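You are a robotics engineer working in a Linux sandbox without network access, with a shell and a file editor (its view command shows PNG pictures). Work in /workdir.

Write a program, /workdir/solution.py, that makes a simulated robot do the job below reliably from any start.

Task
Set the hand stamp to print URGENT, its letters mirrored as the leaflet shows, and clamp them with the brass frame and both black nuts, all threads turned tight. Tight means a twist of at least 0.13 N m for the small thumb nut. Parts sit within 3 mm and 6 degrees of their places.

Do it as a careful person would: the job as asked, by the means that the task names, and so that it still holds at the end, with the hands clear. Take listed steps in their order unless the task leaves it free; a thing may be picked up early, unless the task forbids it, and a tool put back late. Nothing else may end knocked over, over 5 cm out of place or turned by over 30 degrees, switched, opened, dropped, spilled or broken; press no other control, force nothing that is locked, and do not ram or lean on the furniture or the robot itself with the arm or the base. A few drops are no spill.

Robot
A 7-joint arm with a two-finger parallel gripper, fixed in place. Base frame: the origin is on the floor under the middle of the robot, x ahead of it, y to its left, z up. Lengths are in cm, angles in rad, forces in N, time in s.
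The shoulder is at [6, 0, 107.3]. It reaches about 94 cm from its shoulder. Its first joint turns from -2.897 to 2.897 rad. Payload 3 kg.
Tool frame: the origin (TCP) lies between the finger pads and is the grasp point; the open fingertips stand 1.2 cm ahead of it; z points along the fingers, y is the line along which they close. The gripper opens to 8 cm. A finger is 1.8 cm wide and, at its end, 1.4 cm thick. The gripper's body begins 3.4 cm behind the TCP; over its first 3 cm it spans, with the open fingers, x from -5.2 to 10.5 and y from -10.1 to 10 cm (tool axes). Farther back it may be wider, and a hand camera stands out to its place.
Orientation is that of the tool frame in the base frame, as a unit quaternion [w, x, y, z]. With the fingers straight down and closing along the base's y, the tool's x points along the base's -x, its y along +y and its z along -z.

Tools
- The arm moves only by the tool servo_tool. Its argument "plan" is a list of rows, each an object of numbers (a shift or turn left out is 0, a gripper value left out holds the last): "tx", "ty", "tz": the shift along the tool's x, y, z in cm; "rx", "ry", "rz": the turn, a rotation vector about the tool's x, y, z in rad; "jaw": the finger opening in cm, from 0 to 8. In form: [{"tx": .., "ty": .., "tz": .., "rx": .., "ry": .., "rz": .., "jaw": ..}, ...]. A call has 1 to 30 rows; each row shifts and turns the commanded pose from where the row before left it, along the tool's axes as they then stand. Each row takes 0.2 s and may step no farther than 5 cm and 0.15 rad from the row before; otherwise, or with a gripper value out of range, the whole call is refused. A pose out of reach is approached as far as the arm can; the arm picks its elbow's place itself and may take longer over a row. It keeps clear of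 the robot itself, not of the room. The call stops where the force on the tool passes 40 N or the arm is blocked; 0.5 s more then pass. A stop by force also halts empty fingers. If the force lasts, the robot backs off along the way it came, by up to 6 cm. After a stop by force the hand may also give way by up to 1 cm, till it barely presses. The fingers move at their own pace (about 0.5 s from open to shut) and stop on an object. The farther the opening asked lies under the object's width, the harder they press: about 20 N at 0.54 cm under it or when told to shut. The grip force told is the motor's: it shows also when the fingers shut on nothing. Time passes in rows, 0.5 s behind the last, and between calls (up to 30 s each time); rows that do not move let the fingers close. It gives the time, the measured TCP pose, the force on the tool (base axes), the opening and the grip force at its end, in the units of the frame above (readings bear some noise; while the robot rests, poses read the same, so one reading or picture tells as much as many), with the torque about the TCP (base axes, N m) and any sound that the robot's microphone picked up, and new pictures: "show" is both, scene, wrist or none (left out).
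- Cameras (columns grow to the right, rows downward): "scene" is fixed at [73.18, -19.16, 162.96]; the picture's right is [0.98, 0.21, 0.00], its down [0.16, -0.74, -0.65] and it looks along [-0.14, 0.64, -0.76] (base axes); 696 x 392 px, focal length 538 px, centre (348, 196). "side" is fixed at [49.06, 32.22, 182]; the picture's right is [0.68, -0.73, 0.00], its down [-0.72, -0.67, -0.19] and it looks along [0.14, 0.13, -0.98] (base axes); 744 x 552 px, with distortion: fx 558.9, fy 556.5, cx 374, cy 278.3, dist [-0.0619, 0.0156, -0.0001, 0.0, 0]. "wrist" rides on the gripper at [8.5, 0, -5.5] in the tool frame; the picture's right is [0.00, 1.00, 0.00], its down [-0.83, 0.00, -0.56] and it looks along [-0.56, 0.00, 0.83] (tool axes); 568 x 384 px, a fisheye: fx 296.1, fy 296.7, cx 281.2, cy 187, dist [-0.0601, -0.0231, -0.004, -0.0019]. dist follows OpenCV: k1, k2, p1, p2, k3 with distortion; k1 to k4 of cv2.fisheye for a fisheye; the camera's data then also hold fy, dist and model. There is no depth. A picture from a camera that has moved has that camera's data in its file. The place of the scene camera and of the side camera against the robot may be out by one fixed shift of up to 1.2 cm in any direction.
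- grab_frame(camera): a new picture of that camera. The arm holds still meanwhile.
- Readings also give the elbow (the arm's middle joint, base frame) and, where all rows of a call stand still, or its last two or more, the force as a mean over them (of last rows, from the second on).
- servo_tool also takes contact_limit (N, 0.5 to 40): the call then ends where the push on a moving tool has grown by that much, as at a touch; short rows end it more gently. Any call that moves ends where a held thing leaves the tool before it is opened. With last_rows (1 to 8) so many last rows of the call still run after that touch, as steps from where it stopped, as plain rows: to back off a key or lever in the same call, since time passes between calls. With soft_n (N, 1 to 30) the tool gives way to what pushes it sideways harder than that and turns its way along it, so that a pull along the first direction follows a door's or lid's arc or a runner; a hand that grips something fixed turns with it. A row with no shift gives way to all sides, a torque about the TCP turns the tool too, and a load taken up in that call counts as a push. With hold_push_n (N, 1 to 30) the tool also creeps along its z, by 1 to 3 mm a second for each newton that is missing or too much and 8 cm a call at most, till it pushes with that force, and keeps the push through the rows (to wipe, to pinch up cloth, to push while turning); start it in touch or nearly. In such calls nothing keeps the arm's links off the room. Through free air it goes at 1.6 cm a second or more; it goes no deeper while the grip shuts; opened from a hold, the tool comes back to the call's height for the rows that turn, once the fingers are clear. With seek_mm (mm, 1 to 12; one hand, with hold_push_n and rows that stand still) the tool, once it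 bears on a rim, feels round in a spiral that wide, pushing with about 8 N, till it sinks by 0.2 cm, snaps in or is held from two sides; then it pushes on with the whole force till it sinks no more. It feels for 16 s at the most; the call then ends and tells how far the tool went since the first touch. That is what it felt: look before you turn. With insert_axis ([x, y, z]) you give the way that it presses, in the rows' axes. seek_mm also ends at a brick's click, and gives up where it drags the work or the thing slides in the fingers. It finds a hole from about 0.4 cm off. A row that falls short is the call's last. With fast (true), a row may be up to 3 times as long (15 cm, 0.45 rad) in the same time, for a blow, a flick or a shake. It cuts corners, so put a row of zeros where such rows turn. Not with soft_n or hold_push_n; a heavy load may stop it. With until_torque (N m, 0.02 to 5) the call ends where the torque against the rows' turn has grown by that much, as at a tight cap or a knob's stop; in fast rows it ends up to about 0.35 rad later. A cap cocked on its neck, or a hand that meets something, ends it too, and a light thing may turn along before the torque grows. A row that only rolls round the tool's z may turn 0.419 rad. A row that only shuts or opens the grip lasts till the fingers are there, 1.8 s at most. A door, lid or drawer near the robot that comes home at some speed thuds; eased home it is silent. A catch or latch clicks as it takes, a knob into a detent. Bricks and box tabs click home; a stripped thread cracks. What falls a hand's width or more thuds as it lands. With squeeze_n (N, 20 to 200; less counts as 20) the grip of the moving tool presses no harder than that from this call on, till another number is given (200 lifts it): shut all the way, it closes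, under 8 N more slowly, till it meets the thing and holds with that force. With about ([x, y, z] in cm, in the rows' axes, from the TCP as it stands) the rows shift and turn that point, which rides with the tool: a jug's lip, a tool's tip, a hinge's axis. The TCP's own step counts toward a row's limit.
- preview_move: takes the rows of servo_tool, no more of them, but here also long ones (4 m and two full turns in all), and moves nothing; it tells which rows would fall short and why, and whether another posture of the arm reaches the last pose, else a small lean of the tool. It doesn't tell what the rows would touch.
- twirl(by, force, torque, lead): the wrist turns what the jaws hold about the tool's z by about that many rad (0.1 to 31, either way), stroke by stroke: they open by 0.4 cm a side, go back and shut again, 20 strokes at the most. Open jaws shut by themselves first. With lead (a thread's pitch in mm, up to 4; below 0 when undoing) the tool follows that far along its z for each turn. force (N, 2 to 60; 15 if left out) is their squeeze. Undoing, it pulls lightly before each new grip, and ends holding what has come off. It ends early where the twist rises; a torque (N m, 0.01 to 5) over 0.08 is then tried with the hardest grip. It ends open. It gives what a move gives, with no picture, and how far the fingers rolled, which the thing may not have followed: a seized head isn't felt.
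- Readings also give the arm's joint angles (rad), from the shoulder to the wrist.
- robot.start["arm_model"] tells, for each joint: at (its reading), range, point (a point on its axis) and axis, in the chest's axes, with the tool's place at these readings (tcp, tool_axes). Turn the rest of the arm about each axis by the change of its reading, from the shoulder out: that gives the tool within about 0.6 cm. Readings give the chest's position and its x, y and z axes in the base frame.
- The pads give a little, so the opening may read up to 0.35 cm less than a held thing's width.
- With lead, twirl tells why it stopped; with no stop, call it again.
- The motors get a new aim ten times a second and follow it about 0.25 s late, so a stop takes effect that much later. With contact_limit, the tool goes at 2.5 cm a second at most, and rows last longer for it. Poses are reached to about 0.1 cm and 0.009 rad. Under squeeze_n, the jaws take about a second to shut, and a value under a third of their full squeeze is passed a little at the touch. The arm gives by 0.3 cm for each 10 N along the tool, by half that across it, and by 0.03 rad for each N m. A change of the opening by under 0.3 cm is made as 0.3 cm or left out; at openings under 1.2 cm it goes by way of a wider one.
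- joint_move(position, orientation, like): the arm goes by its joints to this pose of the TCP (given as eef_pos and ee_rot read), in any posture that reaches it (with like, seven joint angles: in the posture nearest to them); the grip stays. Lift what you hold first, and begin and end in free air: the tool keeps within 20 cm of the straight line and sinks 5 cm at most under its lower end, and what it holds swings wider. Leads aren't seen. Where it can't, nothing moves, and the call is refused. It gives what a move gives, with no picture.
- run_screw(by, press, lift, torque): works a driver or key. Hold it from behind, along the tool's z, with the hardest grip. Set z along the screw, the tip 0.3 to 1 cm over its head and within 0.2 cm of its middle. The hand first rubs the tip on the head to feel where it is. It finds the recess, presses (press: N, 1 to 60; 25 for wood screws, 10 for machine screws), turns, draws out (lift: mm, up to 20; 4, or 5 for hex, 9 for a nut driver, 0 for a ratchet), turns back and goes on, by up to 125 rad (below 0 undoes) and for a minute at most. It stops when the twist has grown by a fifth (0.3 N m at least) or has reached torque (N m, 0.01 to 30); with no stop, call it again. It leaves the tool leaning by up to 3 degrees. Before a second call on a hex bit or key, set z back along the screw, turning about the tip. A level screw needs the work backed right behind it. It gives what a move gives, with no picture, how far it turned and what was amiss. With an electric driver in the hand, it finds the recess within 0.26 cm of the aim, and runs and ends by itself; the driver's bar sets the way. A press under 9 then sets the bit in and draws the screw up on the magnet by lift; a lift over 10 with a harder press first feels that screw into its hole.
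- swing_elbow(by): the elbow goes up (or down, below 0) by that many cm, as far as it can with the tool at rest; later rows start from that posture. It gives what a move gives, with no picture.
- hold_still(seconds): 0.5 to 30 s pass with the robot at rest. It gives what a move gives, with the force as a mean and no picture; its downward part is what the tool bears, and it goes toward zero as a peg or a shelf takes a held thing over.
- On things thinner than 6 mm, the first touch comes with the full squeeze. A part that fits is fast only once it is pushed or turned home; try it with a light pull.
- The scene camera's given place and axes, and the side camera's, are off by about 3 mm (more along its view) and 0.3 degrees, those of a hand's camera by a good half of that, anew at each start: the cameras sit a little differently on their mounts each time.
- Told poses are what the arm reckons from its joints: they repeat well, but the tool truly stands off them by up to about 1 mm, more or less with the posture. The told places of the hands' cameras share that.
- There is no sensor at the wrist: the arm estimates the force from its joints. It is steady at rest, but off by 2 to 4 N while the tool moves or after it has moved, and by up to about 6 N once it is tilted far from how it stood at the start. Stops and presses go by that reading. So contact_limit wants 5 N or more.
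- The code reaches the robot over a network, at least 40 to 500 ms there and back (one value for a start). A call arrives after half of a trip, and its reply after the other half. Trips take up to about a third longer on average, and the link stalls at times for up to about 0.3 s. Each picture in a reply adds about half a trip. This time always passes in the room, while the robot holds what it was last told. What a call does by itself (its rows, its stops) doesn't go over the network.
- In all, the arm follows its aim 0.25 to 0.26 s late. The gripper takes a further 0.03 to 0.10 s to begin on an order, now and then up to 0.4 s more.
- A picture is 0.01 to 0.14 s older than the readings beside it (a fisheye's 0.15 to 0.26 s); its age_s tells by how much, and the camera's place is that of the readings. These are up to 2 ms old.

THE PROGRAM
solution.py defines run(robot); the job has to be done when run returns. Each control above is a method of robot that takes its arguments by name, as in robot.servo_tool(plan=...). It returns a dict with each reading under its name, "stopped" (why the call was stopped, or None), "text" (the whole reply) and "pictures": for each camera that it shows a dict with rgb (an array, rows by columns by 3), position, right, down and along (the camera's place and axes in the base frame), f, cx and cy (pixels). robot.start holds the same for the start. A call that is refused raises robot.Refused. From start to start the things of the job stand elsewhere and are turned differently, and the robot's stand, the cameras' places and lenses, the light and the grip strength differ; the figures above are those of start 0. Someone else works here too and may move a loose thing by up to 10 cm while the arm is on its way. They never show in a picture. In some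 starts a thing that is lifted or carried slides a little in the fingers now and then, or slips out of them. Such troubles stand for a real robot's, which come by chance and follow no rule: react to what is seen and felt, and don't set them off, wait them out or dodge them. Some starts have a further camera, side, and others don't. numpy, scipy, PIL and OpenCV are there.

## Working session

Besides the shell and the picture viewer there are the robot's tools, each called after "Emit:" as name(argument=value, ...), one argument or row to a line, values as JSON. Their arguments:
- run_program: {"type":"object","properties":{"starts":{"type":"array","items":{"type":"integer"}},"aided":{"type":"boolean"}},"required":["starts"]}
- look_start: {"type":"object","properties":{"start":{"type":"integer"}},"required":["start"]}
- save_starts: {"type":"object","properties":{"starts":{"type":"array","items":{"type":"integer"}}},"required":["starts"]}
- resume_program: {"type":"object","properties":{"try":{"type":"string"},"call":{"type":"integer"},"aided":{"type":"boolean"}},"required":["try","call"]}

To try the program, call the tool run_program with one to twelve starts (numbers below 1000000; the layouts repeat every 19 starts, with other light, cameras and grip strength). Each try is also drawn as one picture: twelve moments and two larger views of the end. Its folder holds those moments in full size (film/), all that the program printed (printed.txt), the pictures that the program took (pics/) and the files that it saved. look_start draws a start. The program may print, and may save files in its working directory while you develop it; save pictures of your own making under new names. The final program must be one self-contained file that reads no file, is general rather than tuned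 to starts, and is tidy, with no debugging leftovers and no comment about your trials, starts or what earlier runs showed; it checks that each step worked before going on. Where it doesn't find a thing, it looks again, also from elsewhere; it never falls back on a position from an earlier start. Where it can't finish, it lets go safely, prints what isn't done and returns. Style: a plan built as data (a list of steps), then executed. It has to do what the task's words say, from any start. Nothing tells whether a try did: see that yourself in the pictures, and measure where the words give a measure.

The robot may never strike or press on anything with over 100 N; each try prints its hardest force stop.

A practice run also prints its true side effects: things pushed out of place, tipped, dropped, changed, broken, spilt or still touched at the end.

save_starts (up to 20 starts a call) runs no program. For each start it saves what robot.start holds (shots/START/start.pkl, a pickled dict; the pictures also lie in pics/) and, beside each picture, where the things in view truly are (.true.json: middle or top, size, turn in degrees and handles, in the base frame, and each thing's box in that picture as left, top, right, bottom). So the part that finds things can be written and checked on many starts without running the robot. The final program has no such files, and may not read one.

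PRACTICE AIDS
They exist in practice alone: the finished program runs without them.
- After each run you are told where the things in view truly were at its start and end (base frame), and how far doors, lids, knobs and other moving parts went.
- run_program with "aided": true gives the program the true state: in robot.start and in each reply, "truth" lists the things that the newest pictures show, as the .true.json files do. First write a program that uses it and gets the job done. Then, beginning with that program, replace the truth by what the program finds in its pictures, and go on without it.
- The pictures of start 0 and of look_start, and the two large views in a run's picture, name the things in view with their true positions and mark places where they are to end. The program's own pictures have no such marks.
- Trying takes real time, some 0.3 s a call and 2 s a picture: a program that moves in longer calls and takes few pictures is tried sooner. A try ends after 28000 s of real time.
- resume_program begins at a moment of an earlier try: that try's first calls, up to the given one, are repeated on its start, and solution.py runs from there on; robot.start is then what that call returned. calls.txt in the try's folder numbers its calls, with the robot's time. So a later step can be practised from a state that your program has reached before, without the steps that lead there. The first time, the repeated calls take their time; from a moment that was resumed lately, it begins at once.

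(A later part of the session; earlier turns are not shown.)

```bash
cd /workdir && ls && wc -l src/*.py && cat src/70_job.py
```

```text
b.sh
base.py
bn.py
cam.py
chk.py
cut10.py
cut11.py
dev.py
ed.py
edge.py
ev.py
ex1.py
ex2.py
ex3.py
ex4.py
ex5.py
ex6.py
ex7.py
fal.py
glyphs.pkl
hs.py
inhand.py
lay.py
lst.py
m1.py
m2.py
m3.py
m4.py
m5.py
m6.py
m7.py
m8.py
mkfresh.py
mkres.py
mont.py
nt.py
pic.py
pics
q1.py
q2.py
q3.py
q4.py
q5.py
q6.py
replay.py
res.py
runs
sd.py
sd2.py
shots
show.py
solution.py
src
src_bak1
src_bak2
src_bak3
src_bak4
src_old
start0
t.py
tail.py
v
x1.py
x10.py
x11.py
x2.py
x3.py
x4.py
x5.py
x6.py
x7.py
x8.py
x9.py
xa.py
xb.py
xc.py
xd.py
xe.py
xf.py
xg.py
xh.py
xi.py
xj.py
xk.py
xl.py
  127 src/10_geom.py
  198 src/20_view.py
   22 src/25_calib.py
  123 src/30_arm.py
  209 src/35_parts.py
  158 src/40_find.py
  197 src/50_bench.py
  302 src/60_hand.py
  319 src/70_job.py
   51 src/90_run.py
   74 src/dbg.py
 1780 total


# ---------------------------------------------------------------- the job

NUT_OPEN, NUT_SHUT, HARDEST = 2.6, 1.75, 0     # finger openings
NUDGES = [(0, 0)] + [put(at(yaw=2.4 * k), (0, 0.065 * np.sqrt(k + 3), 0))[:2] for k in range(22)]     # a spiral
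FREE_TURNS, THREAD_TURNS = 4.2, 6.3
# Ways to stroke a nut round; the leaning hand reaches farther. Each gives the lean, the fingertips' height over
# the frame, how far the fingers must stay from closing along the row (there one would catch on the end letter),
# the least useful stroke and the turn in one row (angles in degrees).
STROKES = ((0, 0.25, 50, 55, 22), (45, 0.35, 33, 25, 8.5), (55, 0.38, 29, 14, 8.5))
CLIMB = 0.045   # by how much a nut's corner spreads the pads
TIGHT = 0.13


class Job(Worker):
    """The steps of setting the stamp."""

    def calibrate(self):
        """Finds how the hand camera sits."""
        self.mount = find_mount(self.robot.start['pictures']['wrist'])
        for yaw in (0.0, 0.4, -0.8, 1.2):
            if self.mount is not None:
                return
            self.move(self.arm.aim @ at(yaw=yaw), jaw=8)
            self.mount = find_mount(self.arm.picture())
        if self.mount is None:
            self.mount = MOUNT

    def find_stamp(self):
        """Looks for the holder from high above, beginning where the scene camera points."""
        camera = self.robot.start['pictures']['scene']
        place, along = np.array(camera['position']), np.array(camera['along'])
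        ahead = bearing(place + along * (TABLE - place[2]) / along[2])
        for turn, reach in ((0, 62), (-20, 62), (20, 62), (40, 55), (-40, 55), (0, 70), (0, 48)):
            self.move(at(*SHOULDER[:2], TABLE + 30, ahead + turn * DEG) @ at(reach) @ DOWN)
            overview = self.look()
            if (holder := find_holder(overview)) is None:
                continue
            self.bench = Bench(holder)
            self.bench.chart(overview)
            view = self.look_at(put(holder, (0, -2, 0)), 20, leans=(0, 20), yaws=(90, 0, 180, 270))
            if view and self.refit_holder(view, (1, 1, 0, 0, 0, 0.1), (10, 5, 3, 2)):
                self.bench.chart(view)
                self.bench.scan(view)
                return
        raise Trouble('the holder is not to be seen')

    def find_parts(self):
        for place in NEAR_PLACES:
            self.survey(self.bench.on_table(*place)[:3, 3])

    def refit_holder(self, view, spread=(0.2, 0.2, 0, 0, 0, 0.01), reaches=(6, 3, 2, 2)):
        """Follows the holder, which has some play in its stand; tells whether it was seen."""
        carried = self.part.kind.boxes(self.arm.pose @ self.held) if self.part else []
        view = view.behind(self.bench.boxes(self.bench.parts) + carried)
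        T, share = fit([HOLDER_FACE], self.bench.holder, [view], spread, reaches)
        if share > 0.5:
            for part in self.bench.fitted():
                part.pose = T @ self.bench.local(part.pose)
            self.bench.holder = T
        return share > 0.5

    def follow_holder(self, view):
        if not self.refit_holder(view) and not self.refit_holder(view, (1, 1, 0, 0, 0, 0.1), (10, 5, 3, 2)):
            raise Trouble('the holder is not at its place')

    def on_holder(self, P):
        return self.bench.holder @ P

    def find_placed(self, kind, home, view, heights):
        """A list with the pose, in the holder's frame, of a part that was let go at its home; empty if unseen."""
        view = view.behind(self.bench.boxes(self.bench.parts) if kind is not NUT else [])
        spread = (0.3, 0.15, 0.3, 0.03, 0.03, 0.03) if kind is not NUT else (0.1, 0.1, 0.3, 0, 0, 0)
        fits = [fit(kind.outlines, self.on_holder(raised(home, z)), [view], spread, (10, 5, 3, 2)) for z in heights]
        T, share = max(fits, key=lambda f: f[1])
        return [self.bench.local(T)] if share > kind.least_share else []

    def confirm(self, part, home, heights):
        """Checks that a part that was let go sits at its home; it is first looked for at these heights over it."""
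        def seated(P):
            miss = inv(home) @ P
            return abs(miss[2, 3]) < 0.29 and abs(miss[1, 3]) < 0.3 and tilt_of(miss) < 7 * DEG

        point = self.on_holder(home)[:3, 3]
        found = self.find_placed(part.kind, home, self.look(), heights)
        if not any(map(seated, found)) and (view := self.look_at(point, 15, leans=(0, -15, 20))):
            found += self.find_placed(part.kind, home, view, heights)
        if not found:
            self.bench.leads[part.kind] = point
            raise Trouble(f'the {part.kind.name} is not at its place')
        P = found[-1]
        part.fitted = seated(P)
        part.upside_down = part.kind is NUT and not part.fitted and abs(P[2, 3] - FRAME_THICKNESS) < 0.25
        part.pose = self.on_holder(level(P, FRAME_THICKNESS) if part.upside_down else P)
        self.bench.parts.append(part)
        if part.upside_down:
            raise Trouble('the nut slides down its stud, so it is upside down')
        if not part.fitted:
            raise Trouble(f'the {part.kind.name} has not dropped into place')

    def hover(self, P, home):
        """Carries the held part to a pose by the holder, from which it can go on to its home; returns a view."""
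        onward = [self.on_holder(raised(home, z)) @ inv(self.held) for z in (2.6, 1)]
        self.travel(self.on_holder(P) @ inv(self.held), then=onward)
        view = self.look()
        self.check_held(view)
        return view

    def sink(self, start, depth, enough, low_end=(0, 0, 0), step=0.12):
        """Lowers the held part from a pose on the holder; where it meets an edge, it is tried a little aside."""
        for x, y in NUDGES:
            self.place(self.on_holder(at(x, y) @ start), step=0.5)
            self.lower(depth, step)
            if put(self.bench.local(self.arm.pose @ self.held), low_end)[2] < put(start, low_end)[2] - enough:
                return
            self.move(raised(self.arm.aim, depth), step=0.5)
            self.check_held(self.look())
        raise Trouble(f'the {self.part.kind.name} does not go into its place')

    def set_letter(self, letter):
        """Closes up the row with the next block and sets that block in behind it."""
        home = home_of(letter)
        final = at(-0.05 if letter == WORD[-1] else -0.25) @ home
        above = at(z=CHANNEL_DEPTH + 0.3)
        self.fetch(KINDS[letter], self.on_holder(home))
        self.follow_holder(self.hover(home @ at(-0.6, 0, HOVER), home))
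        if letter != WORD[0]:
            self.move(self.on_holder(home @ above @ at(-0.6)) @ inv(self.held), contact_limit=10)
            self.arm.move(self.on_holder(home @ above @ at(0.06)) @ inv(self.held), step=0.12)
        depth = 1.05 if self.grip.across else 0.08
        self.sink(final @ above, depth, depth - 0.32)
        self.confirm(self.release(), final, (0, 0.8))

    def set_frame(self):
        """Lays the frame over the letters and studs."""
        self.fetch(FRAME, self.bench.holder)
        self.follow_holder(self.hover(at(0, -5, 2.6), np.eye(4)))
        self.move(self.on_holder(at(0, 0, 2.6)) @ inv(self.held), step=1.5)
        self.check_held(self.look())
        if self.grip.across:
            self.sink(at(z=1.9), 1.45, 0.95)
        else:
            # A finger reaches into the window, so that end stays up while the other goes over its stud.
            end = -np.sign(self.grip.tool[0, 3]) * CHANNEL_END
            tilted = at(end, 0, 1.75) @ pose(turn=(0, np.sign(end) * 5.5 * DEG, 0)) @ at(-end)
            self.sink(tilted, 0.85, 0.53, (end, 0, 0))
        self.confirm(self.release(3.2), np.eye(4), (0, 1.2))

    def follow_frame(self, view):
        """Follows the holder by the frame that covers it."""
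        carried = NUT.boxes(self.arm.pose @ self.held) if self.part else []
        view = view.behind(self.bench.boxes(part for part in self.bench.parts if part.kind is not FRAME) + carried)
        T, share = fit(FRAME.outlines, self.bench.holder, [view], (0.15, 0.15, 0, 0, 0, 0.008), (6, 3, 2, 2))
        if share > FRAME.least_share:
            self.bench.holder = T

    def set_nut(self, side):
        """Sets a nut on the tip of a stud."""
        home = at(side * STUD_X, 0, NUT_LEVELS[1])
        self.fetch(NUT, self.on_holder(home))
        self.follow_frame(self.hover(raised(home, 1.9), home))
        self.sink(raised(home, 0.55), 0.68, 0.36, step=0.08)
        self.confirm(self.release(2), home, (0, -0.45))

    def stroke_for(self, side):
        """The tool poses, a row apart, of the longest clockwise stroke round a stud that there is room for."""
        yaws = np.arange(300, -61, -1)
        straddled = [part for part in self.bench.fitted() if part.kind in (FRAME, NUT)]
        for lean, tips, barred, least, row in STROKES:
            def tool(yaw):
                return self.on_holder(pinch((side * STUD_X, 0, FRAME_THICKNESS + tips + 0.75), 0.75, yaw, lean))

            def free(yaw):
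                T = tool(yaw)
                wound_up = abs(twist_of(T) - yaw_of(self.bench.holder) - yaw * DEG) > 1
                return (abs(yaw % 180 - 90) >= barred and not wound_up and within_reach(raised(T, 2))
                        and self.bench.allows(T, NUT_OPEN, straddled, 0.02))

            longest = max((list(run) for ok, run in itertools.groupby(yaws, free) if ok), key=len, default=[0])
            span = longest[0] - longest[-1]
            if span >= least:
                return [tool(yaw) for yaw in np.linspace(longest[0], longest[-1], int(np.ceil(span / row)) + 1)]
        raise Trouble('the hand has no room to turn the nut')

    def turn(self, steps):
        if not self.arm.follow(steps):
            raise Trouble(self.arm.reply['stopped'] or 'a stroke was out of reach')

    def straddle(self, side):
        """Brings the open fingers down round a nut; returns their stroke, at whose end they then stand."""
        stroke = self.stroke_for(side)
        # The open fingers pass the end letter only where they close across the holder.
        entry = int(np.argmax([abs(self.bench.local(T)[1, 1]) for T in stroke]))
        self.travel(raised(stroke[entry], 2), jaw=NUT_OPEN + 0.3)
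        before = self.bench.holder
        self.follow_frame(self.look())
        stroke = [self.bench.holder @ inv(before) @ T for T in stroke]
        self.move(stroke[entry], contact_limit=10)
        self.turn([NUT_OPEN, *stroke[entry:]])
        return stroke

    def wind(self, nut, stroke, turns, shut=NUT_SHUT):
        """Repeats a stroke for so many turns; the open fingers begin and end at its end."""
        cycle = [*stroke[::-1], stroke[0], shut, *stroke[1:], stroke[-1], NUT_OPEN]
        each = (twist_of(stroke[0]) - twist_of(stroke[-1])) / (2 * np.pi)
        for _ in range(int(np.ceil(turns / abs(each)))):
            self.turn(cycle)
            self.arm.take_up_drift()
            nut.turns += each

    def twist_borne(self, stroke, shut):
        """The twist that the nut bears along a stroke, or None if it follows the fingers.

        A nut that stands still spreads the pads as they climb over one of its corners. The twist
        is what the reading drops by when the fingers open there, with the arm at rest."""
        steps = [T for A, B in zip(stroke, stroke[1:]) for T in between(A, B, turn=0.11)][-12:]
        self.turn([*steps[::-1], steps[0], shut])
        gaps, borne = [], None
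        while borne is None and len(steps) > 1:
            steps.pop(0)
            self.turn(steps[:1])
            gaps.append(self.arm.gap)
            if np.ptp(gaps) > CLIMB / 2 and (gaps[-1] > gaps[-2] or len(steps) == 1):
                twist = self.arm.reply['ft_torque'][2]
                self.arm.jaws(NUT_OPEN)
                twist -= self.arm.reply['ft_torque'][2]
                if np.ptp(gaps) > CLIMB or abs(twist) > TIGHT / 2:
                    borne = twist
                else:
                    self.arm.jaws(shut)
        self.turn([NUT_OPEN, *steps])
        return borne

    def nut_on(self, side):
        nuts = [part for part in self.bench.fitted() if part.kind is NUT]
        return next((nut for nut in nuts if side * self.bench.local(nut.pose)[0, 3] > 0), None)

    def run_down(self, side):
        """Spins the nut most of the way down its stud."""
        if not self.nut_on(side):
            self.set_nut(side)
        nut = self.nut_on(side)
        if nut.turns < FREE_TURNS:
            self.wind(nut, self.straddle(side), FREE_TURNS - nut.turns)
            self.move(raised(self.arm.aim, 2), step=0.9)

    def stands_high(self, side):
        """Lifts the fingers off a nut and looks whether it is still up on its stud."""
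        self.move(raised(self.arm.aim, 2), step=0.9)
        found = self.find_placed(NUT, at(side * STUD_X, 0, FRAME_THICKNESS), self.look(), (0, 0.4))
        return any(P[2, 3] > FRAME_THICKNESS + 0.3 for P in found)

    def seat(self, side, stroke):
        """Turns the nut till it stands still; if it then turns back freely, it has only jammed and is backed off."""
        nut = self.nut_on(side)
        self.wind(nut, stroke, THREAD_TURNS - nut.turns)
        while self.twist_borne(stroke, HARDEST) is None:
            if nut.turns > 2 * THREAD_TURNS:
                nut.fitted, nut.turns = not self.stands_high(side), 0.0
                raise Trouble('the nut turns on without getting tight')
            self.wind(nut, stroke, 0.1)
        self.wind(nut, stroke, 0.3, HARDEST)
        nut.turns = THREAD_TURNS
        self.turn(stroke[::-1])
        nut.seated = self.twist_borne(stroke[::-1], NUT_SHUT) is not None
        if not nut.seated:
            self.wind(nut, stroke[::-1], 1.6)
        self.turn(stroke)
        if not nut.seated:
            raise Trouble('the nut jammed without clamping')

    def tighten_nut(self, side):
        """Turns the nut home and then, in the hardest grip, tight."""
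        self.run_down(side)
        nut = self.nut_on(side)
        stroke = self.straddle(side)
        if not nut.seated:
            self.seat(side, stroke)
        for _ in range(8):
            self.wind(nut, stroke, 0.1, HARDEST)
            if (twist := self.twist_borne(stroke, HARDEST)) is not None:
                nut.twists += (twist,)
            if len(nut.twists) >= 3 and nut.twist > TIGHT:
                break
        print(f'The nut stands still in the hardest grip and bears {nut.twist:.2f} N m.')
        if self.stands_high(side):
            nut.seated, nut.twists = False, ()
            raise Trouble('the nut stands too high')
        nut.pose = self.on_holder(at(side * STUD_X, 0, FRAME_THICKNESS))

    def check_tight(self):
        """Gives more strokes to a nut that has not borne the twist asked for."""
        for side in (-1, 1):
            if not self.nut_on(side) or self.nut_on(side).twist < TIGHT:
                self.tighten_nut(side)
            if self.nut_on(side).twist < TIGHT:
                raise Trouble('a nut has borne too little twist')

    def inspect(self):
        """Checks from above that every part is still at its place."""
        def seen(kind, home):
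            T, share = fit(kind.outlines, self.on_holder(home), [view], kind.spread)
            return share > kind.least_share and apart(level(self.bench.local(T), 0), level(home, 0)) < 0.5

        unseen = [(KINDS[letter], home_of(letter)) for letter in WORD] + [(FRAME, np.eye(4))]
        unseen += [(NUT, at(side * STUD_X, 0, FRAME_THICKNESS)) for side in (-1, 1)]
        for x in (0, STUD_X, -STUD_X):
            if unseen and (view := self.look_at(self.on_holder(at(x))[:3, 3], 17)):
                unseen = [entry for entry in unseen if not seen(*entry)]
        if unseen:
            raise Trouble(f'the {unseen[0][0].name} is not seen at its place')

    def withdraw(self):
        """Leaves the hand open and well above the bench."""
        if self.part:
            self.arm.move(raised(self.arm.aim, TABLE - self.arm.aim[2, 3]), step=0.3, contact_limit=8)
            self.release()
        self.arm.move(raised(self.arm.aim, max(0, TABLE + 20 - self.arm.aim[2, 3])))
```

```bash
cd /workdir && cat src/90_run.py && cat src/30_arm.py
```

```text
# ---------------------------------------------------------------- the plan

PLAN = [
    ('calibrate the hand camera', Job.calibrate),
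    ('find the stamp', Job.find_stamp),
    ('find the parts', Job.find_parts),
    *[(f'set the letter {letter}', Job.set_letter, letter) for letter in WORD],
    ('lay on the brass frame', Job.set_frame),
    ('set on the left nut', Job.set_nut, -1),
    ('run the left nut down', Job.run_down, -1),
    ('tighten the left nut', Job.tighten_nut, -1),
    ('set on the right nut', Job.set_nut, 1),
    ('run the right nut down', Job.run_down, 1),
    ('tighten the right nut', Job.tighten_nut, 1),
    ('make sure that both nuts are tight', Job.check_tight),
    ('inspect the stamp', Job.inspect),
]
ATTEMPTS = 6


def attempt(job, name, action, *arguments):
    """Runs an action once; tells whether it went well."""
    try:
        action(job, *arguments)
        return True
    except (Trouble, job.robot.Refused) as trouble:
        print(f'{name}: {trouble}')
        return False


def carry_out(job, name, action, *arguments):
    for _ in range(ATTEMPTS):
        if attempt(job, name, action, *arguments):
            return True
        if not any(attempt(job, 'let go', Job.let_go) for _ in range(3)):
            break
    return False


def run(robot):
    job = Job(robot)
    left = list(PLAN)
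    while left and carry_out(job, *left[0]):
        left.pop(0)
    attempt(job, 'withdraw', Job.withdraw)
    if left:
        print('Not done: ' + ', '.join(step[0] for step in left))
    else:
        print('The stamp is set to URGENT and clamped.')


# ---------------------------------------------------------------- the arm

SHOULDER = np.array([6.0, 0.0, 107.3])


def bearing(point):
    return np.arctan2(point[1] - SHOULDER[1], point[0] - SHOULDER[0])


def stretch(T):
    """How far from the shoulder the wrist has to be for a tool pose."""
    flange = put(T, (0, 0, -20.7)) - SHOULDER
    along = flange @ T[:3, 2]
    return np.hypot(along, np.sqrt(flange @ flange - along ** 2) - 8.8)


def split(T):
    """A tool pose as place, twist and lean; the twist is counted as the last joint can take it."""
    R = (T @ DOWN)[:3, :3]
    axis = np.cross([0, 0, 1], R[2])
    lean = -axis / (np.linalg.norm(axis) + 1e-12) * np.arccos(np.clip(R[2, 2], -1, 1))
    twist = yaw_of(T @ DOWN @ pose(turn=-lean))
    middle = bearing(T[:3, 3]) + 45 * DEG
    return np.r_[T[:3, 3], middle + wrap(twist - middle), lean[:2]]


def join(v):
    return at(*v[:4]) @ pose(turn=(v[4], v[5], 0)) @ DOWN


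def twist_of(T):
    return split(T)[3]


def within_reach(T):
    return stretch(T) < 70.6 and abs(twist_of(T) - bearing(T[:3, 3]) - 45 * DEG) < 157 * DEG


def between(A, B, step=4.0, turn=0.13):
    """Tool poses from A (left out) to B, a row apart."""
    a, b = split(A), split(B)
    n = max(np.linalg.norm((b - a)[:3]) / step, np.linalg.norm((b - a)[3:]) * 1.1 / turn)
    return [join(a + (b - a) * s) for s in np.linspace(0, 1, int(n) + 2)[1:]]


def rows_through(start, steps):
    """The rows for a list of tool poses and finger openings, and the pose at their end."""
    rows = []
    for step in steps:
        if np.isscalar(step):
            rows.append({'jaw': float(step)})
        else:
            D = inv(start) @ step
            values = np.r_[D[:3, 3], turn_of(D)].round(6).tolist()
            rows.append(dict(zip(('tx', 'ty', 'tz', 'rx', 'ry', 'rz'), values)))
            start = step
    return rows, start


class Arm:
    """Moves the tool to poses in the base frame and keeps the newest readings."""

    def __init__(self, robot):
        self.robot = robot
        self.note(robot.start)
        self.aim = self.pose

    def note(self, reply):
        self.reply = reply
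        self.pose = pose(reply['eef_pos'], Rotation.from_quat(np.roll(reply['ee_rot'], -1)).as_rotvec())
        self.gap = reply['finger_gap']
        return reply

    def follow(self, steps, jaw=None, **options):
        """Runs through tool poses and finger openings; tells whether it got to the end."""
        for first in range(0, len(steps), 30):
            rows, end = rows_through(self.aim, steps[first:first + 30])
            if jaw is not None:
                rows[0]['jaw'], jaw = float(jaw), None
            reply = self.note(self.robot.servo_tool(plan=rows, **options))
            if reply['stopped'] or 'out of reach' in reply['text']:
                self.aim = self.pose
                return False
            self.aim = end
        return True

    def move(self, *poses, step=4.0, **options):
        """Goes through the poses in straight lines, pausing at each."""
        path = []
        for A, B in zip((self.aim, *poses), poses):
            path += between(A, B, step) + [B]
        return self.follow(path, **options)

    def settle(self, T, **options):
        """Goes to a pose and corrects the aim until the tool reads it closely."""
        arrived = self.move(T, **options)
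        for _ in range(3):
            miss = inv(self.pose) @ T
            off = np.linalg.norm(miss[:3, 3])
            if not arrived or off > 0.35 or (off < 0.04 and np.linalg.norm(turn_of(miss)) < 0.005):
                break
            arrived = self.move(self.aim @ miss, **options)
        return arrived

    def take_up_drift(self):
        """Relative rows add up small errors: draws the reckoned aim toward the measured pose."""
        self.aim = join((split(self.aim) + split(self.pose)) / 2)

    def jaws(self, opening):
        self.follow([opening, self.aim, self.aim])

    def picture(self):
        self.follow([self.aim], show='wrist')
        self.take_up_drift()
        return self.reply['pictures']['wrist']

    def reaches(self, *poses):
        path = []
        for A, B in zip((self.aim, *poses), poses):
            path += between(A, B, 25, 0.9)
        return 'fall short' not in self.robot.preview_move(plan=rows_through(self.aim, path)[0])['text']
```

```bash
cd /workdir && cat src/60_hand.py
```

```text
# ---------------------------------------------------------------- looking, taking and carrying

HOVER = 3.2
# Places to look at, in the holder's frame: first in front of it, then farther out.
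NEAR_PLACES = ((-15, -6), (-14, -21), (14, -21), (15, -6))
FAR_PLACES = ((0, -13), (0, -25), (-28, -22), (-26, -8), (-20, 4), (0, 6), (20, 4), (26, -14))


class Worker:
    """Finds parts on the bench, takes them and carries them."""

    def __init__(self, robot):
        self.robot = robot
        self.arm = Arm(robot)
        self.mount = None
        self.bench = None
        self.part = None        # what the hand holds,
        self.grip = None        # in which grip,
        self.held = None        # its pose in the tool frame,
        self.looked = None      # and the pose that its picture gave when it was taken
        self.spoilt = []        # tool poses at which taking a part went wrong

    def look(self):
        picture, T = self.arm.picture(), self.arm.pose
        return View(picture, T @ self.mount, [box.moved(T) for box in fingers(self.arm.gap) + HAND[:1]])

    def way_to(self, goal, jaw=None, then=()):
        """A clear way to a tool pose that the arm can follow, or None."""
        cargo = self.part.kind.boxes(self.held) if self.part else []
        ways = self.bench.ways(self.arm.aim, goal, max(self.arm.gap, jaw or 0), cargo)
        return next((way for way in itertools.islice(ways, 7) if self.arm.reaches(*way, *then)), None)

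    def move(self, *poses, **options):
        """Moves through poses; anything that stops the arm is trouble."""
        if not self.arm.move(*poses, **options):
            raise Trouble(self.arm.reply['stopped'] or 'a pose was out of reach')

    def travel(self, goal, jaw=None, then=()):
        way = self.way_to(goal, jaw, then)
        if way is None:
            raise Trouble('there is no clear way')
        self.move(*way, jaw=jaw, step=2.5 if self.part else 4)

    def look_at(self, point, distance=21, leans=(20, 0, 35), yaws=(90, 0, 180, 270, 45, 135, 225)):
        """A view of a point from the handiest pose that can be reached, or None."""
        poses = []
        for lean, yaw in itertools.product(leans, yaws):
            T = at(yaw=yaw_of(self.bench.holder) + yaw * DEG) @ pose(turn=(0, lean * DEG, 0)) @ DOWN
            T[:3, 3] = point - put(T @ MOUNT, distance * np.array([0, -0.25, 0.97]))
            poses.append((leans.index(lean) + 0.4 * abs(twist_of(T) - twist_of(self.arm.aim)), T))
        for _, T in sorted(poses, key=lambda entry: entry[0]):
            roomy = self.bench.allows(T, 8, margin=1) and self.bench.clearance(T, 8, self.bench.clutter) > 0.5
            if stretch(T) > 33 and roomy and (way := self.way_to(T, 8)):
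                self.move(*way, jaw=8)
                return self.look()
        return None

    def survey(self, point, distance=21):
        """Looks at a point and notes what lies on the table about it; returns the view, or None."""
        if view := self.look_at(point, distance):
            self.bench.chart(view)
            self.bench.scan(view)
        return view

    def search(self, kind, point):
        """Looks about a point for a part, be it upright, fallen over or astray on the holder."""
        bench, view = self.bench, self.survey(point, 26 if kind is FRAME else 21)
        if view and not bench.loose(kind):
            bench.scan_holder(view, kind)
        for spot in bench.strangers(view, kind)[:3] if view and kind is not FRAME else ():
            if not bench.loose(kind) and (close := self.look_at(spot, 15)):
                bench.scan(close, with_frame=False)
                if not bench.loose(kind):
                    bench.scan_fallen(close, kind, spot)

    def locate(self, kind):
        """A loose part of a kind, looked for all over the bench if none is known."""
        bench = self.bench
        places = [bench.on_table(*place)[:3, 3] for place in FAR_PLACES + NEAR_PLACES] + [bench.holder[:3, 3]]
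        while not bench.loose(kind):
            if not places:
                raise Trouble(f'the {kind.name} is not to be seen')
            if (lead := bench.leads.get(kind)) is not None:
                self.search(kind, lead)
                places.sort(key=lambda point: np.linalg.norm((point - lead)[:2]))
                del bench.leads[kind]
            if not bench.loose(kind):
                self.search(kind, places.pop(0))
        return min(bench.loose(kind), key=lambda part: apart(part.pose, self.arm.pose))

    def lose(self, part):
        """Notes that a part is no longer known to lie anywhere; returns the point below the hand as a lead."""
        x, y, _ = self.bench.local(self.arm.pose)[:3, 3]
        lead = np.r_[self.arm.pose[:2, 3], TABLE + HOLDER_HEIGHT * (abs(x) < 11 and abs(y) < 3.5)]
        self.bench.leads[part.kind.upright or part.kind] = lead
        self.bench.forget(part)
        self.part = None
        return lead

    def tool_for(self, P, grip):
        """The tool pose for a grip on a part at P, with the fingertips kept off the table."""
        T = grip.turned(P) @ grip.tool
        tips = put(T, [(x, y, TIP) for x, y in rectangle(0.9, grip.width / 2 + 1.4)])
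        return raised(T, max(0, TABLE + 0.1 - tips[:, 2].min()))

    def holds_for(self, kind, P, grips, skip=()):
        """The grips that the hand has room for on a part at P, each with the pose to take the part in."""
        for grip in sorted(grips, key=lambda grip: grip.cost):
            for turn in kind.turns:
                T = self.tool_for(P @ at(yaw=turn), grip)
                if within_reach(raised(T, HOVER)) and self.bench.allows(T, grip.opening, skip):
                    yield grip, P @ at(yaw=turn), T

    def best_holds(self, part, grips, home=None):
        def cost(hold):
            grip, _, T = hold
            turning = abs(twist_of(T) - twist_of(self.arm.aim if home is None else home @ grip.tool))
            failures = sum(apart(T, S) < 0.6 and np.linalg.norm(turn_of(inv(S) @ T)) < 0.15 for S in self.spoilt)
            return grip.cost + self.bench.overhang(T) + 0.15 * turning + 2 * failures

        return sorted(self.holds_for(part.kind, part.pose, grips, [part]), key=cost)

    def approach(self, grip, T):
        """Goes to hover over a grip, if the arm can get there and down to it."""
        way = self.way_to(raised(T, HOVER), grip.opening, then=[T])
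        if way:
            self.spoilt.append(T)
            self.move(*way, jaw=grip.opening)
        return bool(way)

    def take(self, part, grip, P):
        """From the hover, looks again and grips the part; false if it no longer lies there."""
        kind, view, seen = part.kind, self.look(), P
        if not kind.upright:
            self.bench.scan(view, with_frame=False)
            seen, share = fit(kind.outlines, P, [self.bench.past_stand(view)], kind.spread, (10, 6, 3, 2, 2))
            if share < kind.least_share or apart(seen, P) > 0.8:
                if apart(part.pose, P) < 0.8:
                    self.lose(part)
                return False
        part.pose = seen
        T = self.tool_for(seen, grip)
        if not self.bench.allows(T, grip.opening, [part], margin=0.1):
            return False
        self.lose(part)
        self.move(T, contact_limit=12)
        self.arm.jaws(0)
        if not -0.5 < self.arm.gap - grip.width < (1.5 if any(grip.skew) or kind.upright else 0.3):
            raise Trouble(f'the grip on the {kind.name} closed to {self.arm.gap} cm')
        self.part, self.grip = part, grip
        self.held = inv(self.arm.pose) @ grip.turned(seen)
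        self.held[1, 3] = inv(grip.tool)[1, 3]
        self.looked = self.fit_held(self.look(), self.held) if not any(grip.skew) else None
        self.move(raised(self.arm.aim, 2), step=0.7)
        self.spoilt.pop()
        return True

    def fit_held(self, view, guess):
        """The held part's pose in the tool frame as a picture shows it, or None."""
        kind = self.part.kind
        along = (0.05, 0.03, 0.3, 0.005, 0.04, 0.005)
        spread = along if abs(guess[1, 1]) > 0.7 else np.array(along)[[1, 0, 2, 4, 3, 5]]
        T, share = fit(kind.outlines, self.arm.pose @ guess, [view], spread, (14, 8, 4, 2, 2))
        return inv(self.arm.pose) @ T if share > 0.8 * kind.least_share else None

    def check_held(self, view):
        """Takes up how the part has slid in the fingers since it was taken."""
        if self.arm.gap < self.grip.width - 0.6:
            raise Trouble(f'the {self.part.kind.name} left the hand')
        now = self.fit_held(view, self.held if self.looked is None else self.looked)
        if now is not None and self.part.kind is FRAME:
            self.held = self.looked = now
        elif now is not None and self.looked is not None:
            self.held, self.looked = now @ inv(self.looked) @ self.held, now

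    def place(self, P, **options):
        """Brings the held part closely to a pose."""
        return self.arm.settle(P @ inv(self.held), **options)

    def lower(self, by, step=0.12):
        """Lowers the hand gently, until it touches at the latest."""
        return self.arm.move(raised(self.arm.aim, -by), step=step, contact_limit=8)

    def release(self, lift=2.6):
        """Opens the fingers a little and lifts the hand off; returns the part."""
        part, self.part = self.part, None
        part.pose = self.arm.pose @ self.held
        self.arm.jaws(self.arm.gap + 0.9)
        self.move(raised(self.arm.aim, lift), step=0.9)
        return part

    def free_poses(self, kind, near, skip=()):
        """Poses at which a part can be set on the table, the nearest to a point first."""
        places = [self.bench.on_table(x, y) for x in range(-18, 19, 3) for y in range(-25, -10, 2)]
        middle = self.bench.on_table(0, -16)
        for place in sorted(places, key=lambda T: np.linalg.norm(T[:3, 3] - near) + 0.5 * apart(T, middle)):
            for yaw in np.arange(0, 360, 30) * DEG:
                if self.bench.is_free(kind, place @ at(yaw=yaw), skip):
                    yield place @ at(yaw=yaw)

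    def set_down(self, P):
        """Sets the held part on the table at a pose; returns the part."""
        self.travel(raised(P, HOVER) @ inv(self.held))
        self.check_held(self.look())
        self.move(raised(P, 0.7) @ inv(self.held))
        self.lower(0.65)
        part = self.release()
        part.pose, self.bench.heading = P, yaw_of(P)
        self.bench.parts.append(part)
        return part

    def put_away(self, tipped=0.0):
        """Sets the held part down at the nearest free place, tipped back by an angle; returns the part."""
        kind, turn = self.part.kind, pose(turn=(0, -tipped, 0))
        turn = raised(turn, -put(turn, kind.skin)[:, 2].min())
        tools = (P @ turn @ inv(self.held) for P in self.free_poses(kind, self.arm.pose[:3, 3]))
        tools = (T for T in tools
                 if self.is_easy(T) and self.bench.allows(T, self.grip.opening) and not self.bench.overhang(T))
        for T in sorted(itertools.islice(tools, 12), key=lambda T: abs(twist_of(T) - twist_of(self.arm.aim))):
            if self.way_to(raised(T, HOVER), then=[T]):
                return self.set_down(T @ self.held)
        raise Trouble(f'there is no free place for the {kind.name}')

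    def stand_up(self):
        """Tips the fallen part in the hand so far that it drops onto its foot when it is let go."""
        self.lose(self.put_away(TIPPING))

    def shift(self, part, grips):
        """Moves a part to a free place where one of the grips can take it."""
        kind, bench, skip = part.kind, self.bench, [part]
        good = (Q for Q in self.free_poses(kind, part.pose[:3, 3], skip)
                if any(not bench.overhang(T) and self.is_easy(T) for *_, T in self.holds_for(kind, Q, grips, skip)))
        holds = self.best_holds(part, kind.rough_grips)
        for count in (16, 100):
            places = list(itertools.islice(good, count))
            for grip, P, T in holds:
                tools = [Q @ grip.tool for Q in places]
                tools = [S for S in tools if self.is_easy(S) and bench.allows(S, grip.opening, skip)]
                if tools and self.approach(grip, T):
                    if self.take(part, grip, P):
                        self.set_down(min(tools, key=lambda S: abs(twist_of(S) - twist_of(T))) @ inv(grip.tool))
                    return
        raise Trouble(f'the hand has no room at the {kind.name}')

    def is_easy(self, T):
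        """Whether a tool pose is well inside the arm's reach, turned either way."""
        turned = (at(*T[:3, 3], yaw) @ at(*-T[:3, 3]) @ T for yaw in (-0.3, 0.3))
        return 36 < stretch(T) < 68 and all(map(within_reach, turned))

    def fetch(self, kind, home):
        """Takes a part in a grip with which it can be fitted at its home."""
        grips = [grip for grip in kind.grips
                 if all(self.bench.allows(raised(home, z) @ grip.tool, grip.opening, self.bench.fitted(), 0.1)
                        for z in (0.3 if grip.across else 1.0, HOVER))]
        if not grips:
            raise Trouble(f'the place of the {kind.name} is out of reach')
        for _ in range(8):
            part = self.locate(kind)
            wanted = part.tipping_grips or grips
            holds = self.best_holds(part, wanted, home if wanted is grips else None)
            hold = next((hold for hold in holds[:8] if self.approach(hold[0], hold[2])), None)
            if hold is None:
                self.shift(part, wanted)
            elif self.take(part, *hold[:2]):
                if wanted is not grips:
                    self.stand_up()
                elif kind.name in LETTERS and part.pose[2, 3] > TABLE + HOLDER_HEIGHT / 2:
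                    self.lose(self.put_away())      # it may have leaned there; the table sets it straight
                else:
                    return
        raise Trouble(f'the {kind.name} could not be taken')

    def unwind(self):
        """Brings back the first posture, high over the table, if the wrist has swung over and cramps the reach."""
        joints, start = self.arm.reply['joint angles'], self.robot.start
        if not self.bench or abs(joints[4]) < 1.6 or joints[5] > 0.2:
            return
        point = raised(self.bench.on_table(0, -22), 22)[:3, 3]
        outward = np.cross([0, 0, -1], at(yaw=bearing(point))[:3, 0])
        goals = (pose(point, outward * lean * DEG) @ pose(turn=turn_of(self.arm.aim)) for lean in (0, 15, 30))
        if way := next(filter(None, map(self.way_to, goals)), None):
            self.arm.move(*way)
        if self.arm.pose[2, 3] > TABLE + 18:
            self.arm.note(self.robot.joint_move(position=point.tolist(), orientation=start['ee_rot'],
                                                like=start['joint angles']))
            self.arm.aim = self.arm.pose

    def let_go(self):
        """After trouble: empties the hand without dropping anything and lifts it clear."""
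        if self.part:
            self.arm.jaws(0)
        elif self.arm.reply['grasp_force'] > 5:
            self.arm.jaws(self.arm.gap + 0.6)
        lead = self.lose(self.part) if self.part and self.arm.gap < 1 else None
        self.arm.move(raised(self.arm.aim, np.clip(TABLE + 18 - self.arm.aim[2, 3], 0, HOVER)), step=0.8)
        self.unwind()
        if self.part:
            self.put_away()
        elif lead is not None:
            self.survey(lead)
```

```bash
cd /workdir && cat src/dbg.py xk.py tail.py b.sh chk.py; ls runs | tail -8
```

```text
import pickle as _pk, inspect as _in, time as _tm, traceback as _tb
_LOG = []; _EV = []; _TAG = ['']
_note = Arm.note
def _n(self, reply):
    _LOG.append((_TAG[0], dict(reply)))
    if reply.get('stopped'): _ev('stop', reply['stopped'][:70], reply['eef_pos'], reply['ft_force'], reply['ft_torque'][2])
    return _note(self, reply)
Arm.note = _n
def _six(T): return np.r_[T[:3,3],turn_of(T)/DEG].round(2).tolist()
def _ev(*a): _EV.append((len(_LOG)-1, _LOG[-1][1]['time_s'], _TAG[0], *a))
_fit = fit
def fit(outlines, guess, views, *a, **k):
    T, s = _fit(outlines, guess, views, *a, **k); who = _in.stack(0)[1].function
    if who == 'seen': who = 'inspect'
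    if who == '<listcomp>': who = _in.stack(0)[2].function
    if who not in ('find_letters','find_nuts','find_frame','find_holder'): _ev(who, _six(inv(guess) @ T), round(float(s), 2), T)
    return T, s
def _wrap(name, info):
    f = getattr(Job, name)
    def g(self, *a, **k):
        _ev(name, *info(self, *a)); return f(self, *a, **k)
    setattr(Job, name, g)
def _g(grip): s = split(grip.tool); return f'grip x{s[0]:.1f} yaw{wrap(s[3])/DEG:.0f} lean{s[5]/DEG:.0f} skew{(np.array(grip.skew)/DEG).round().tolist() if any(grip.skew) else 0}'
_wrap('take', lambda s, p, g, P: (p.kind.name, _g(g), _six(s.bench.local(P))))
_wrap('shift', lambda s, p, g: (p.kind.name,))
_wrap('set_down', lambda s, P: (_six(s.bench.local(P)),))
_wrap('release', lambda s, *a: (_six(s.bench.local(s.arm.pose @ s.held)), s.arm.reply['ft_force']))
_wrap('search', lambda s, k, p: (k.name, put(inv(s.bench.holder), p).round(1).tolist()))
_mf = match_fallen
def match_fallen(*a):
    r = _mf(*a)
    if r[0] > 0.4 or len(a[3]) != 20: _ev('match', round(r[0], 2), r[1].name, _six(r[2]))
    return r
_at = attempt
def attempt(job, name, action, *a):
    def act(job, *a):
        try: action(job, *a)
        except (Trouble, job.robot.Refused) as t: _ev('TROUBLE', str(t)[:80]); raise
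    return _at(job, name, act, *a)
_tw = Job.twist_borne
def _t(self, stroke, *a):
    n = len(_LOG); r = _tw(self, stroke, *a); _ev('twist' if twist_of(stroke[0]) > twist_of(stroke[-1]) else 'UNDO', None if r is None else round(float(r), 2), [q['finger_gap'] for _, q in _LOG[n:-2]], _LOG[-3][1]['grasp_force']); return r
Job.twist_borne = _t
_co = carry_out
def carry_out(job, name, *a):
    b = job.bench
    if b: _ST.append((name, len(_LOG) - 1 + len(_PV), dict(mount=job.mount, aim=job.arm.aim, holder=b.holder, frame=b.map_frame, wood=b.wood.astype('u1'), paper=b.paper.astype('u1'), leaflet=(b.leaflet.T, b.leaflet.half), clutter=b.clutter.astype('f4'), parts=[(p.kind.name, p.pose, p.fitted, p.seen_from) for p in b.parts])))
    _TAG[0] = name; _JOB[:] = [job]; return _co(job, name, *a)
_JOB = []; _ST = []
def restore(job, s):
    job.mount = s['mount']; job.arm.aim = s['aim']; b = job.bench = Bench(s['frame'] @ at(0, 6, HOLDER_HEIGHT)); b.holder = s['holder']
    b.wood, b.paper, b.clutter = s['wood'] * 1.0, s['paper'] * 1.0, s['clutter'] * 1.0; b.leaflet.T, b.leaflet.half = s['leaflet']
    K = [NUT, FRAME, FRAME_REST, *KINDS.values()]; K += [f for k in K if k is not FRAME_REST for f in fallen_kinds(k)]
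    b.parts = [Part({k.name: k for k in K}[n], *r) for n, *r in s['parts']]
def dump():
    _pk.dump(_LOG, open('log.pkl', 'wb')); _pk.dump(_EV, open('ev.pkl', 'wb'))
    print('t', _LOG[-1][1]['time_s'], 'calls', len(_LOG), 'cpu', round(_tm.process_time()))
_PV = []
_re = Arm.reaches
def _r(self, *p):
    ok = _re(self, *p); _PV.append(ok)
    if not ok: _ev('preview no', _six(p[-1]))
    return ok
Arm.reaches = _r
_d = dump
def dump(): _pk.dump(_PV, open('pv.pkl', 'wb')); _pk.dump(_ST, open('st.pkl', 'wb')); _d()

_uw = Job.unwind
def _u(self):
    n = len(_LOG); _uw(self)
    if len(_LOG) > n: _ev('unwind', _LOG[n-1][1]['joint angles'], self.arm.reply['joint angles'])
Job.unwind = _u

_turn0 = Job.turn; _cnt = [0, None]
def _turn2(self, steps):
    _turn0(self, steps)
    if sum(np.isscalar(s) for s in steps) == 2 and len(steps) > 7:
        _cnt[0] += 1
        if _cnt[0] % 8 == 0:
            self.arm.follow([self.arm.aim], show='wrist'); p = self.arm.pose[:2, 3]
            y = [(th['yaw'], th['centre'][2]) for th in self.arm.reply.get('truth', []) if 'nut' in th['name'] and 'centre' in th and np.linalg.norm(np.array(th['centre'][:2]) - p) < 3]
            if y:
                if _cnt[1] is not None: _ev('PER', round(((_cnt[1] - y[0][0]) % 360) / 8, 1), round((twist_of(steps[len(steps) // 2 - 1]) - twist_of(steps[0])) / DEG), y)
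                _cnt[1] = y[0][0]
Job.turn = _turn2

_run = run
def run(robot):
    try: _run(robot)
    finally: dump()
cat src/[0-9]*.py src/dbg.py "$@" tail.py > solution.py; python3 -c "import solution"
from dev import *
run=int(sys.argv[1])
for s,L in logs(run).items():
    E=pickle.load(open(f'runs/{run:03d}_start{s}/ev.pkl','rb'))
    print(f'== {s} (L{s%19}) t={L[-1][1]["time_s"]:.0f} grip={max(r["grasp_force"] for _,r in L)}')
    for i,t,tag,*a in E:
        if a[0] in('TROUBLE','shift','stop'): print('   ',i,tag,*[str(x)[:70] for x in a[:2]])
    # jumps of things that the hand was not near
    last={}
    for i,(t,r) in enumerate(L):
        for th in r.get('truth',[]):
            if 'centre' not in th or 'nut' in th['name'] or not any(k in th['name'] for k in('letter','frame','holder','leaflet')): continue
            c=np.array(th['centre']); n=th['name']
            if n in last and np.linalg.norm(c-last[n][1])>0.6:
                d=min(np.linalg.norm(np.array(q['eef_pos'])-last[n][1]) for _,q in L[last[n][0]:i+1])
                if d>2.2 and 'brass' not in n or d>9: print('    JUMP',n,last[n][0],i,last[n][1],c,round(d,1))
            last[n]=(i,c)
    for side in('right','left'):
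        R=[r for t,r in L if t in (f'tighten the {side} nut',f'run the {side} nut down')]
        if not R: continue
        T=tool(R[len(R)//2])
        ys=[(th['yaw'],th['centre'][2]) for q in R if q.get('pictures') for th in q.get('truth',[]) if 'nut' in th['name'] and 'centre' in th and np.linalg.norm(np.array(th['centre'][:2])-T[:2,3])<3]
        if ys: print('   ',side,'lean',round(180-tilt_of(T)/DEG),'past',(ys[0][0]-ys[-1][0])%360,'z',ys[-1][1],end=';')
    print('\n    ',[(e[3][0],e[4]) for e in E if e[3] in('twist','UNDO')])
    print('    refit shares',min([e[5] for e in E if e[3]=='refit_holder'],default=None),min([e[5] for e in E if e[3]=='follow_frame'],default=None))
056_start105
056_start108
056_start112
056_start95
056_start96
057_start95
058_start112
059_start105
```

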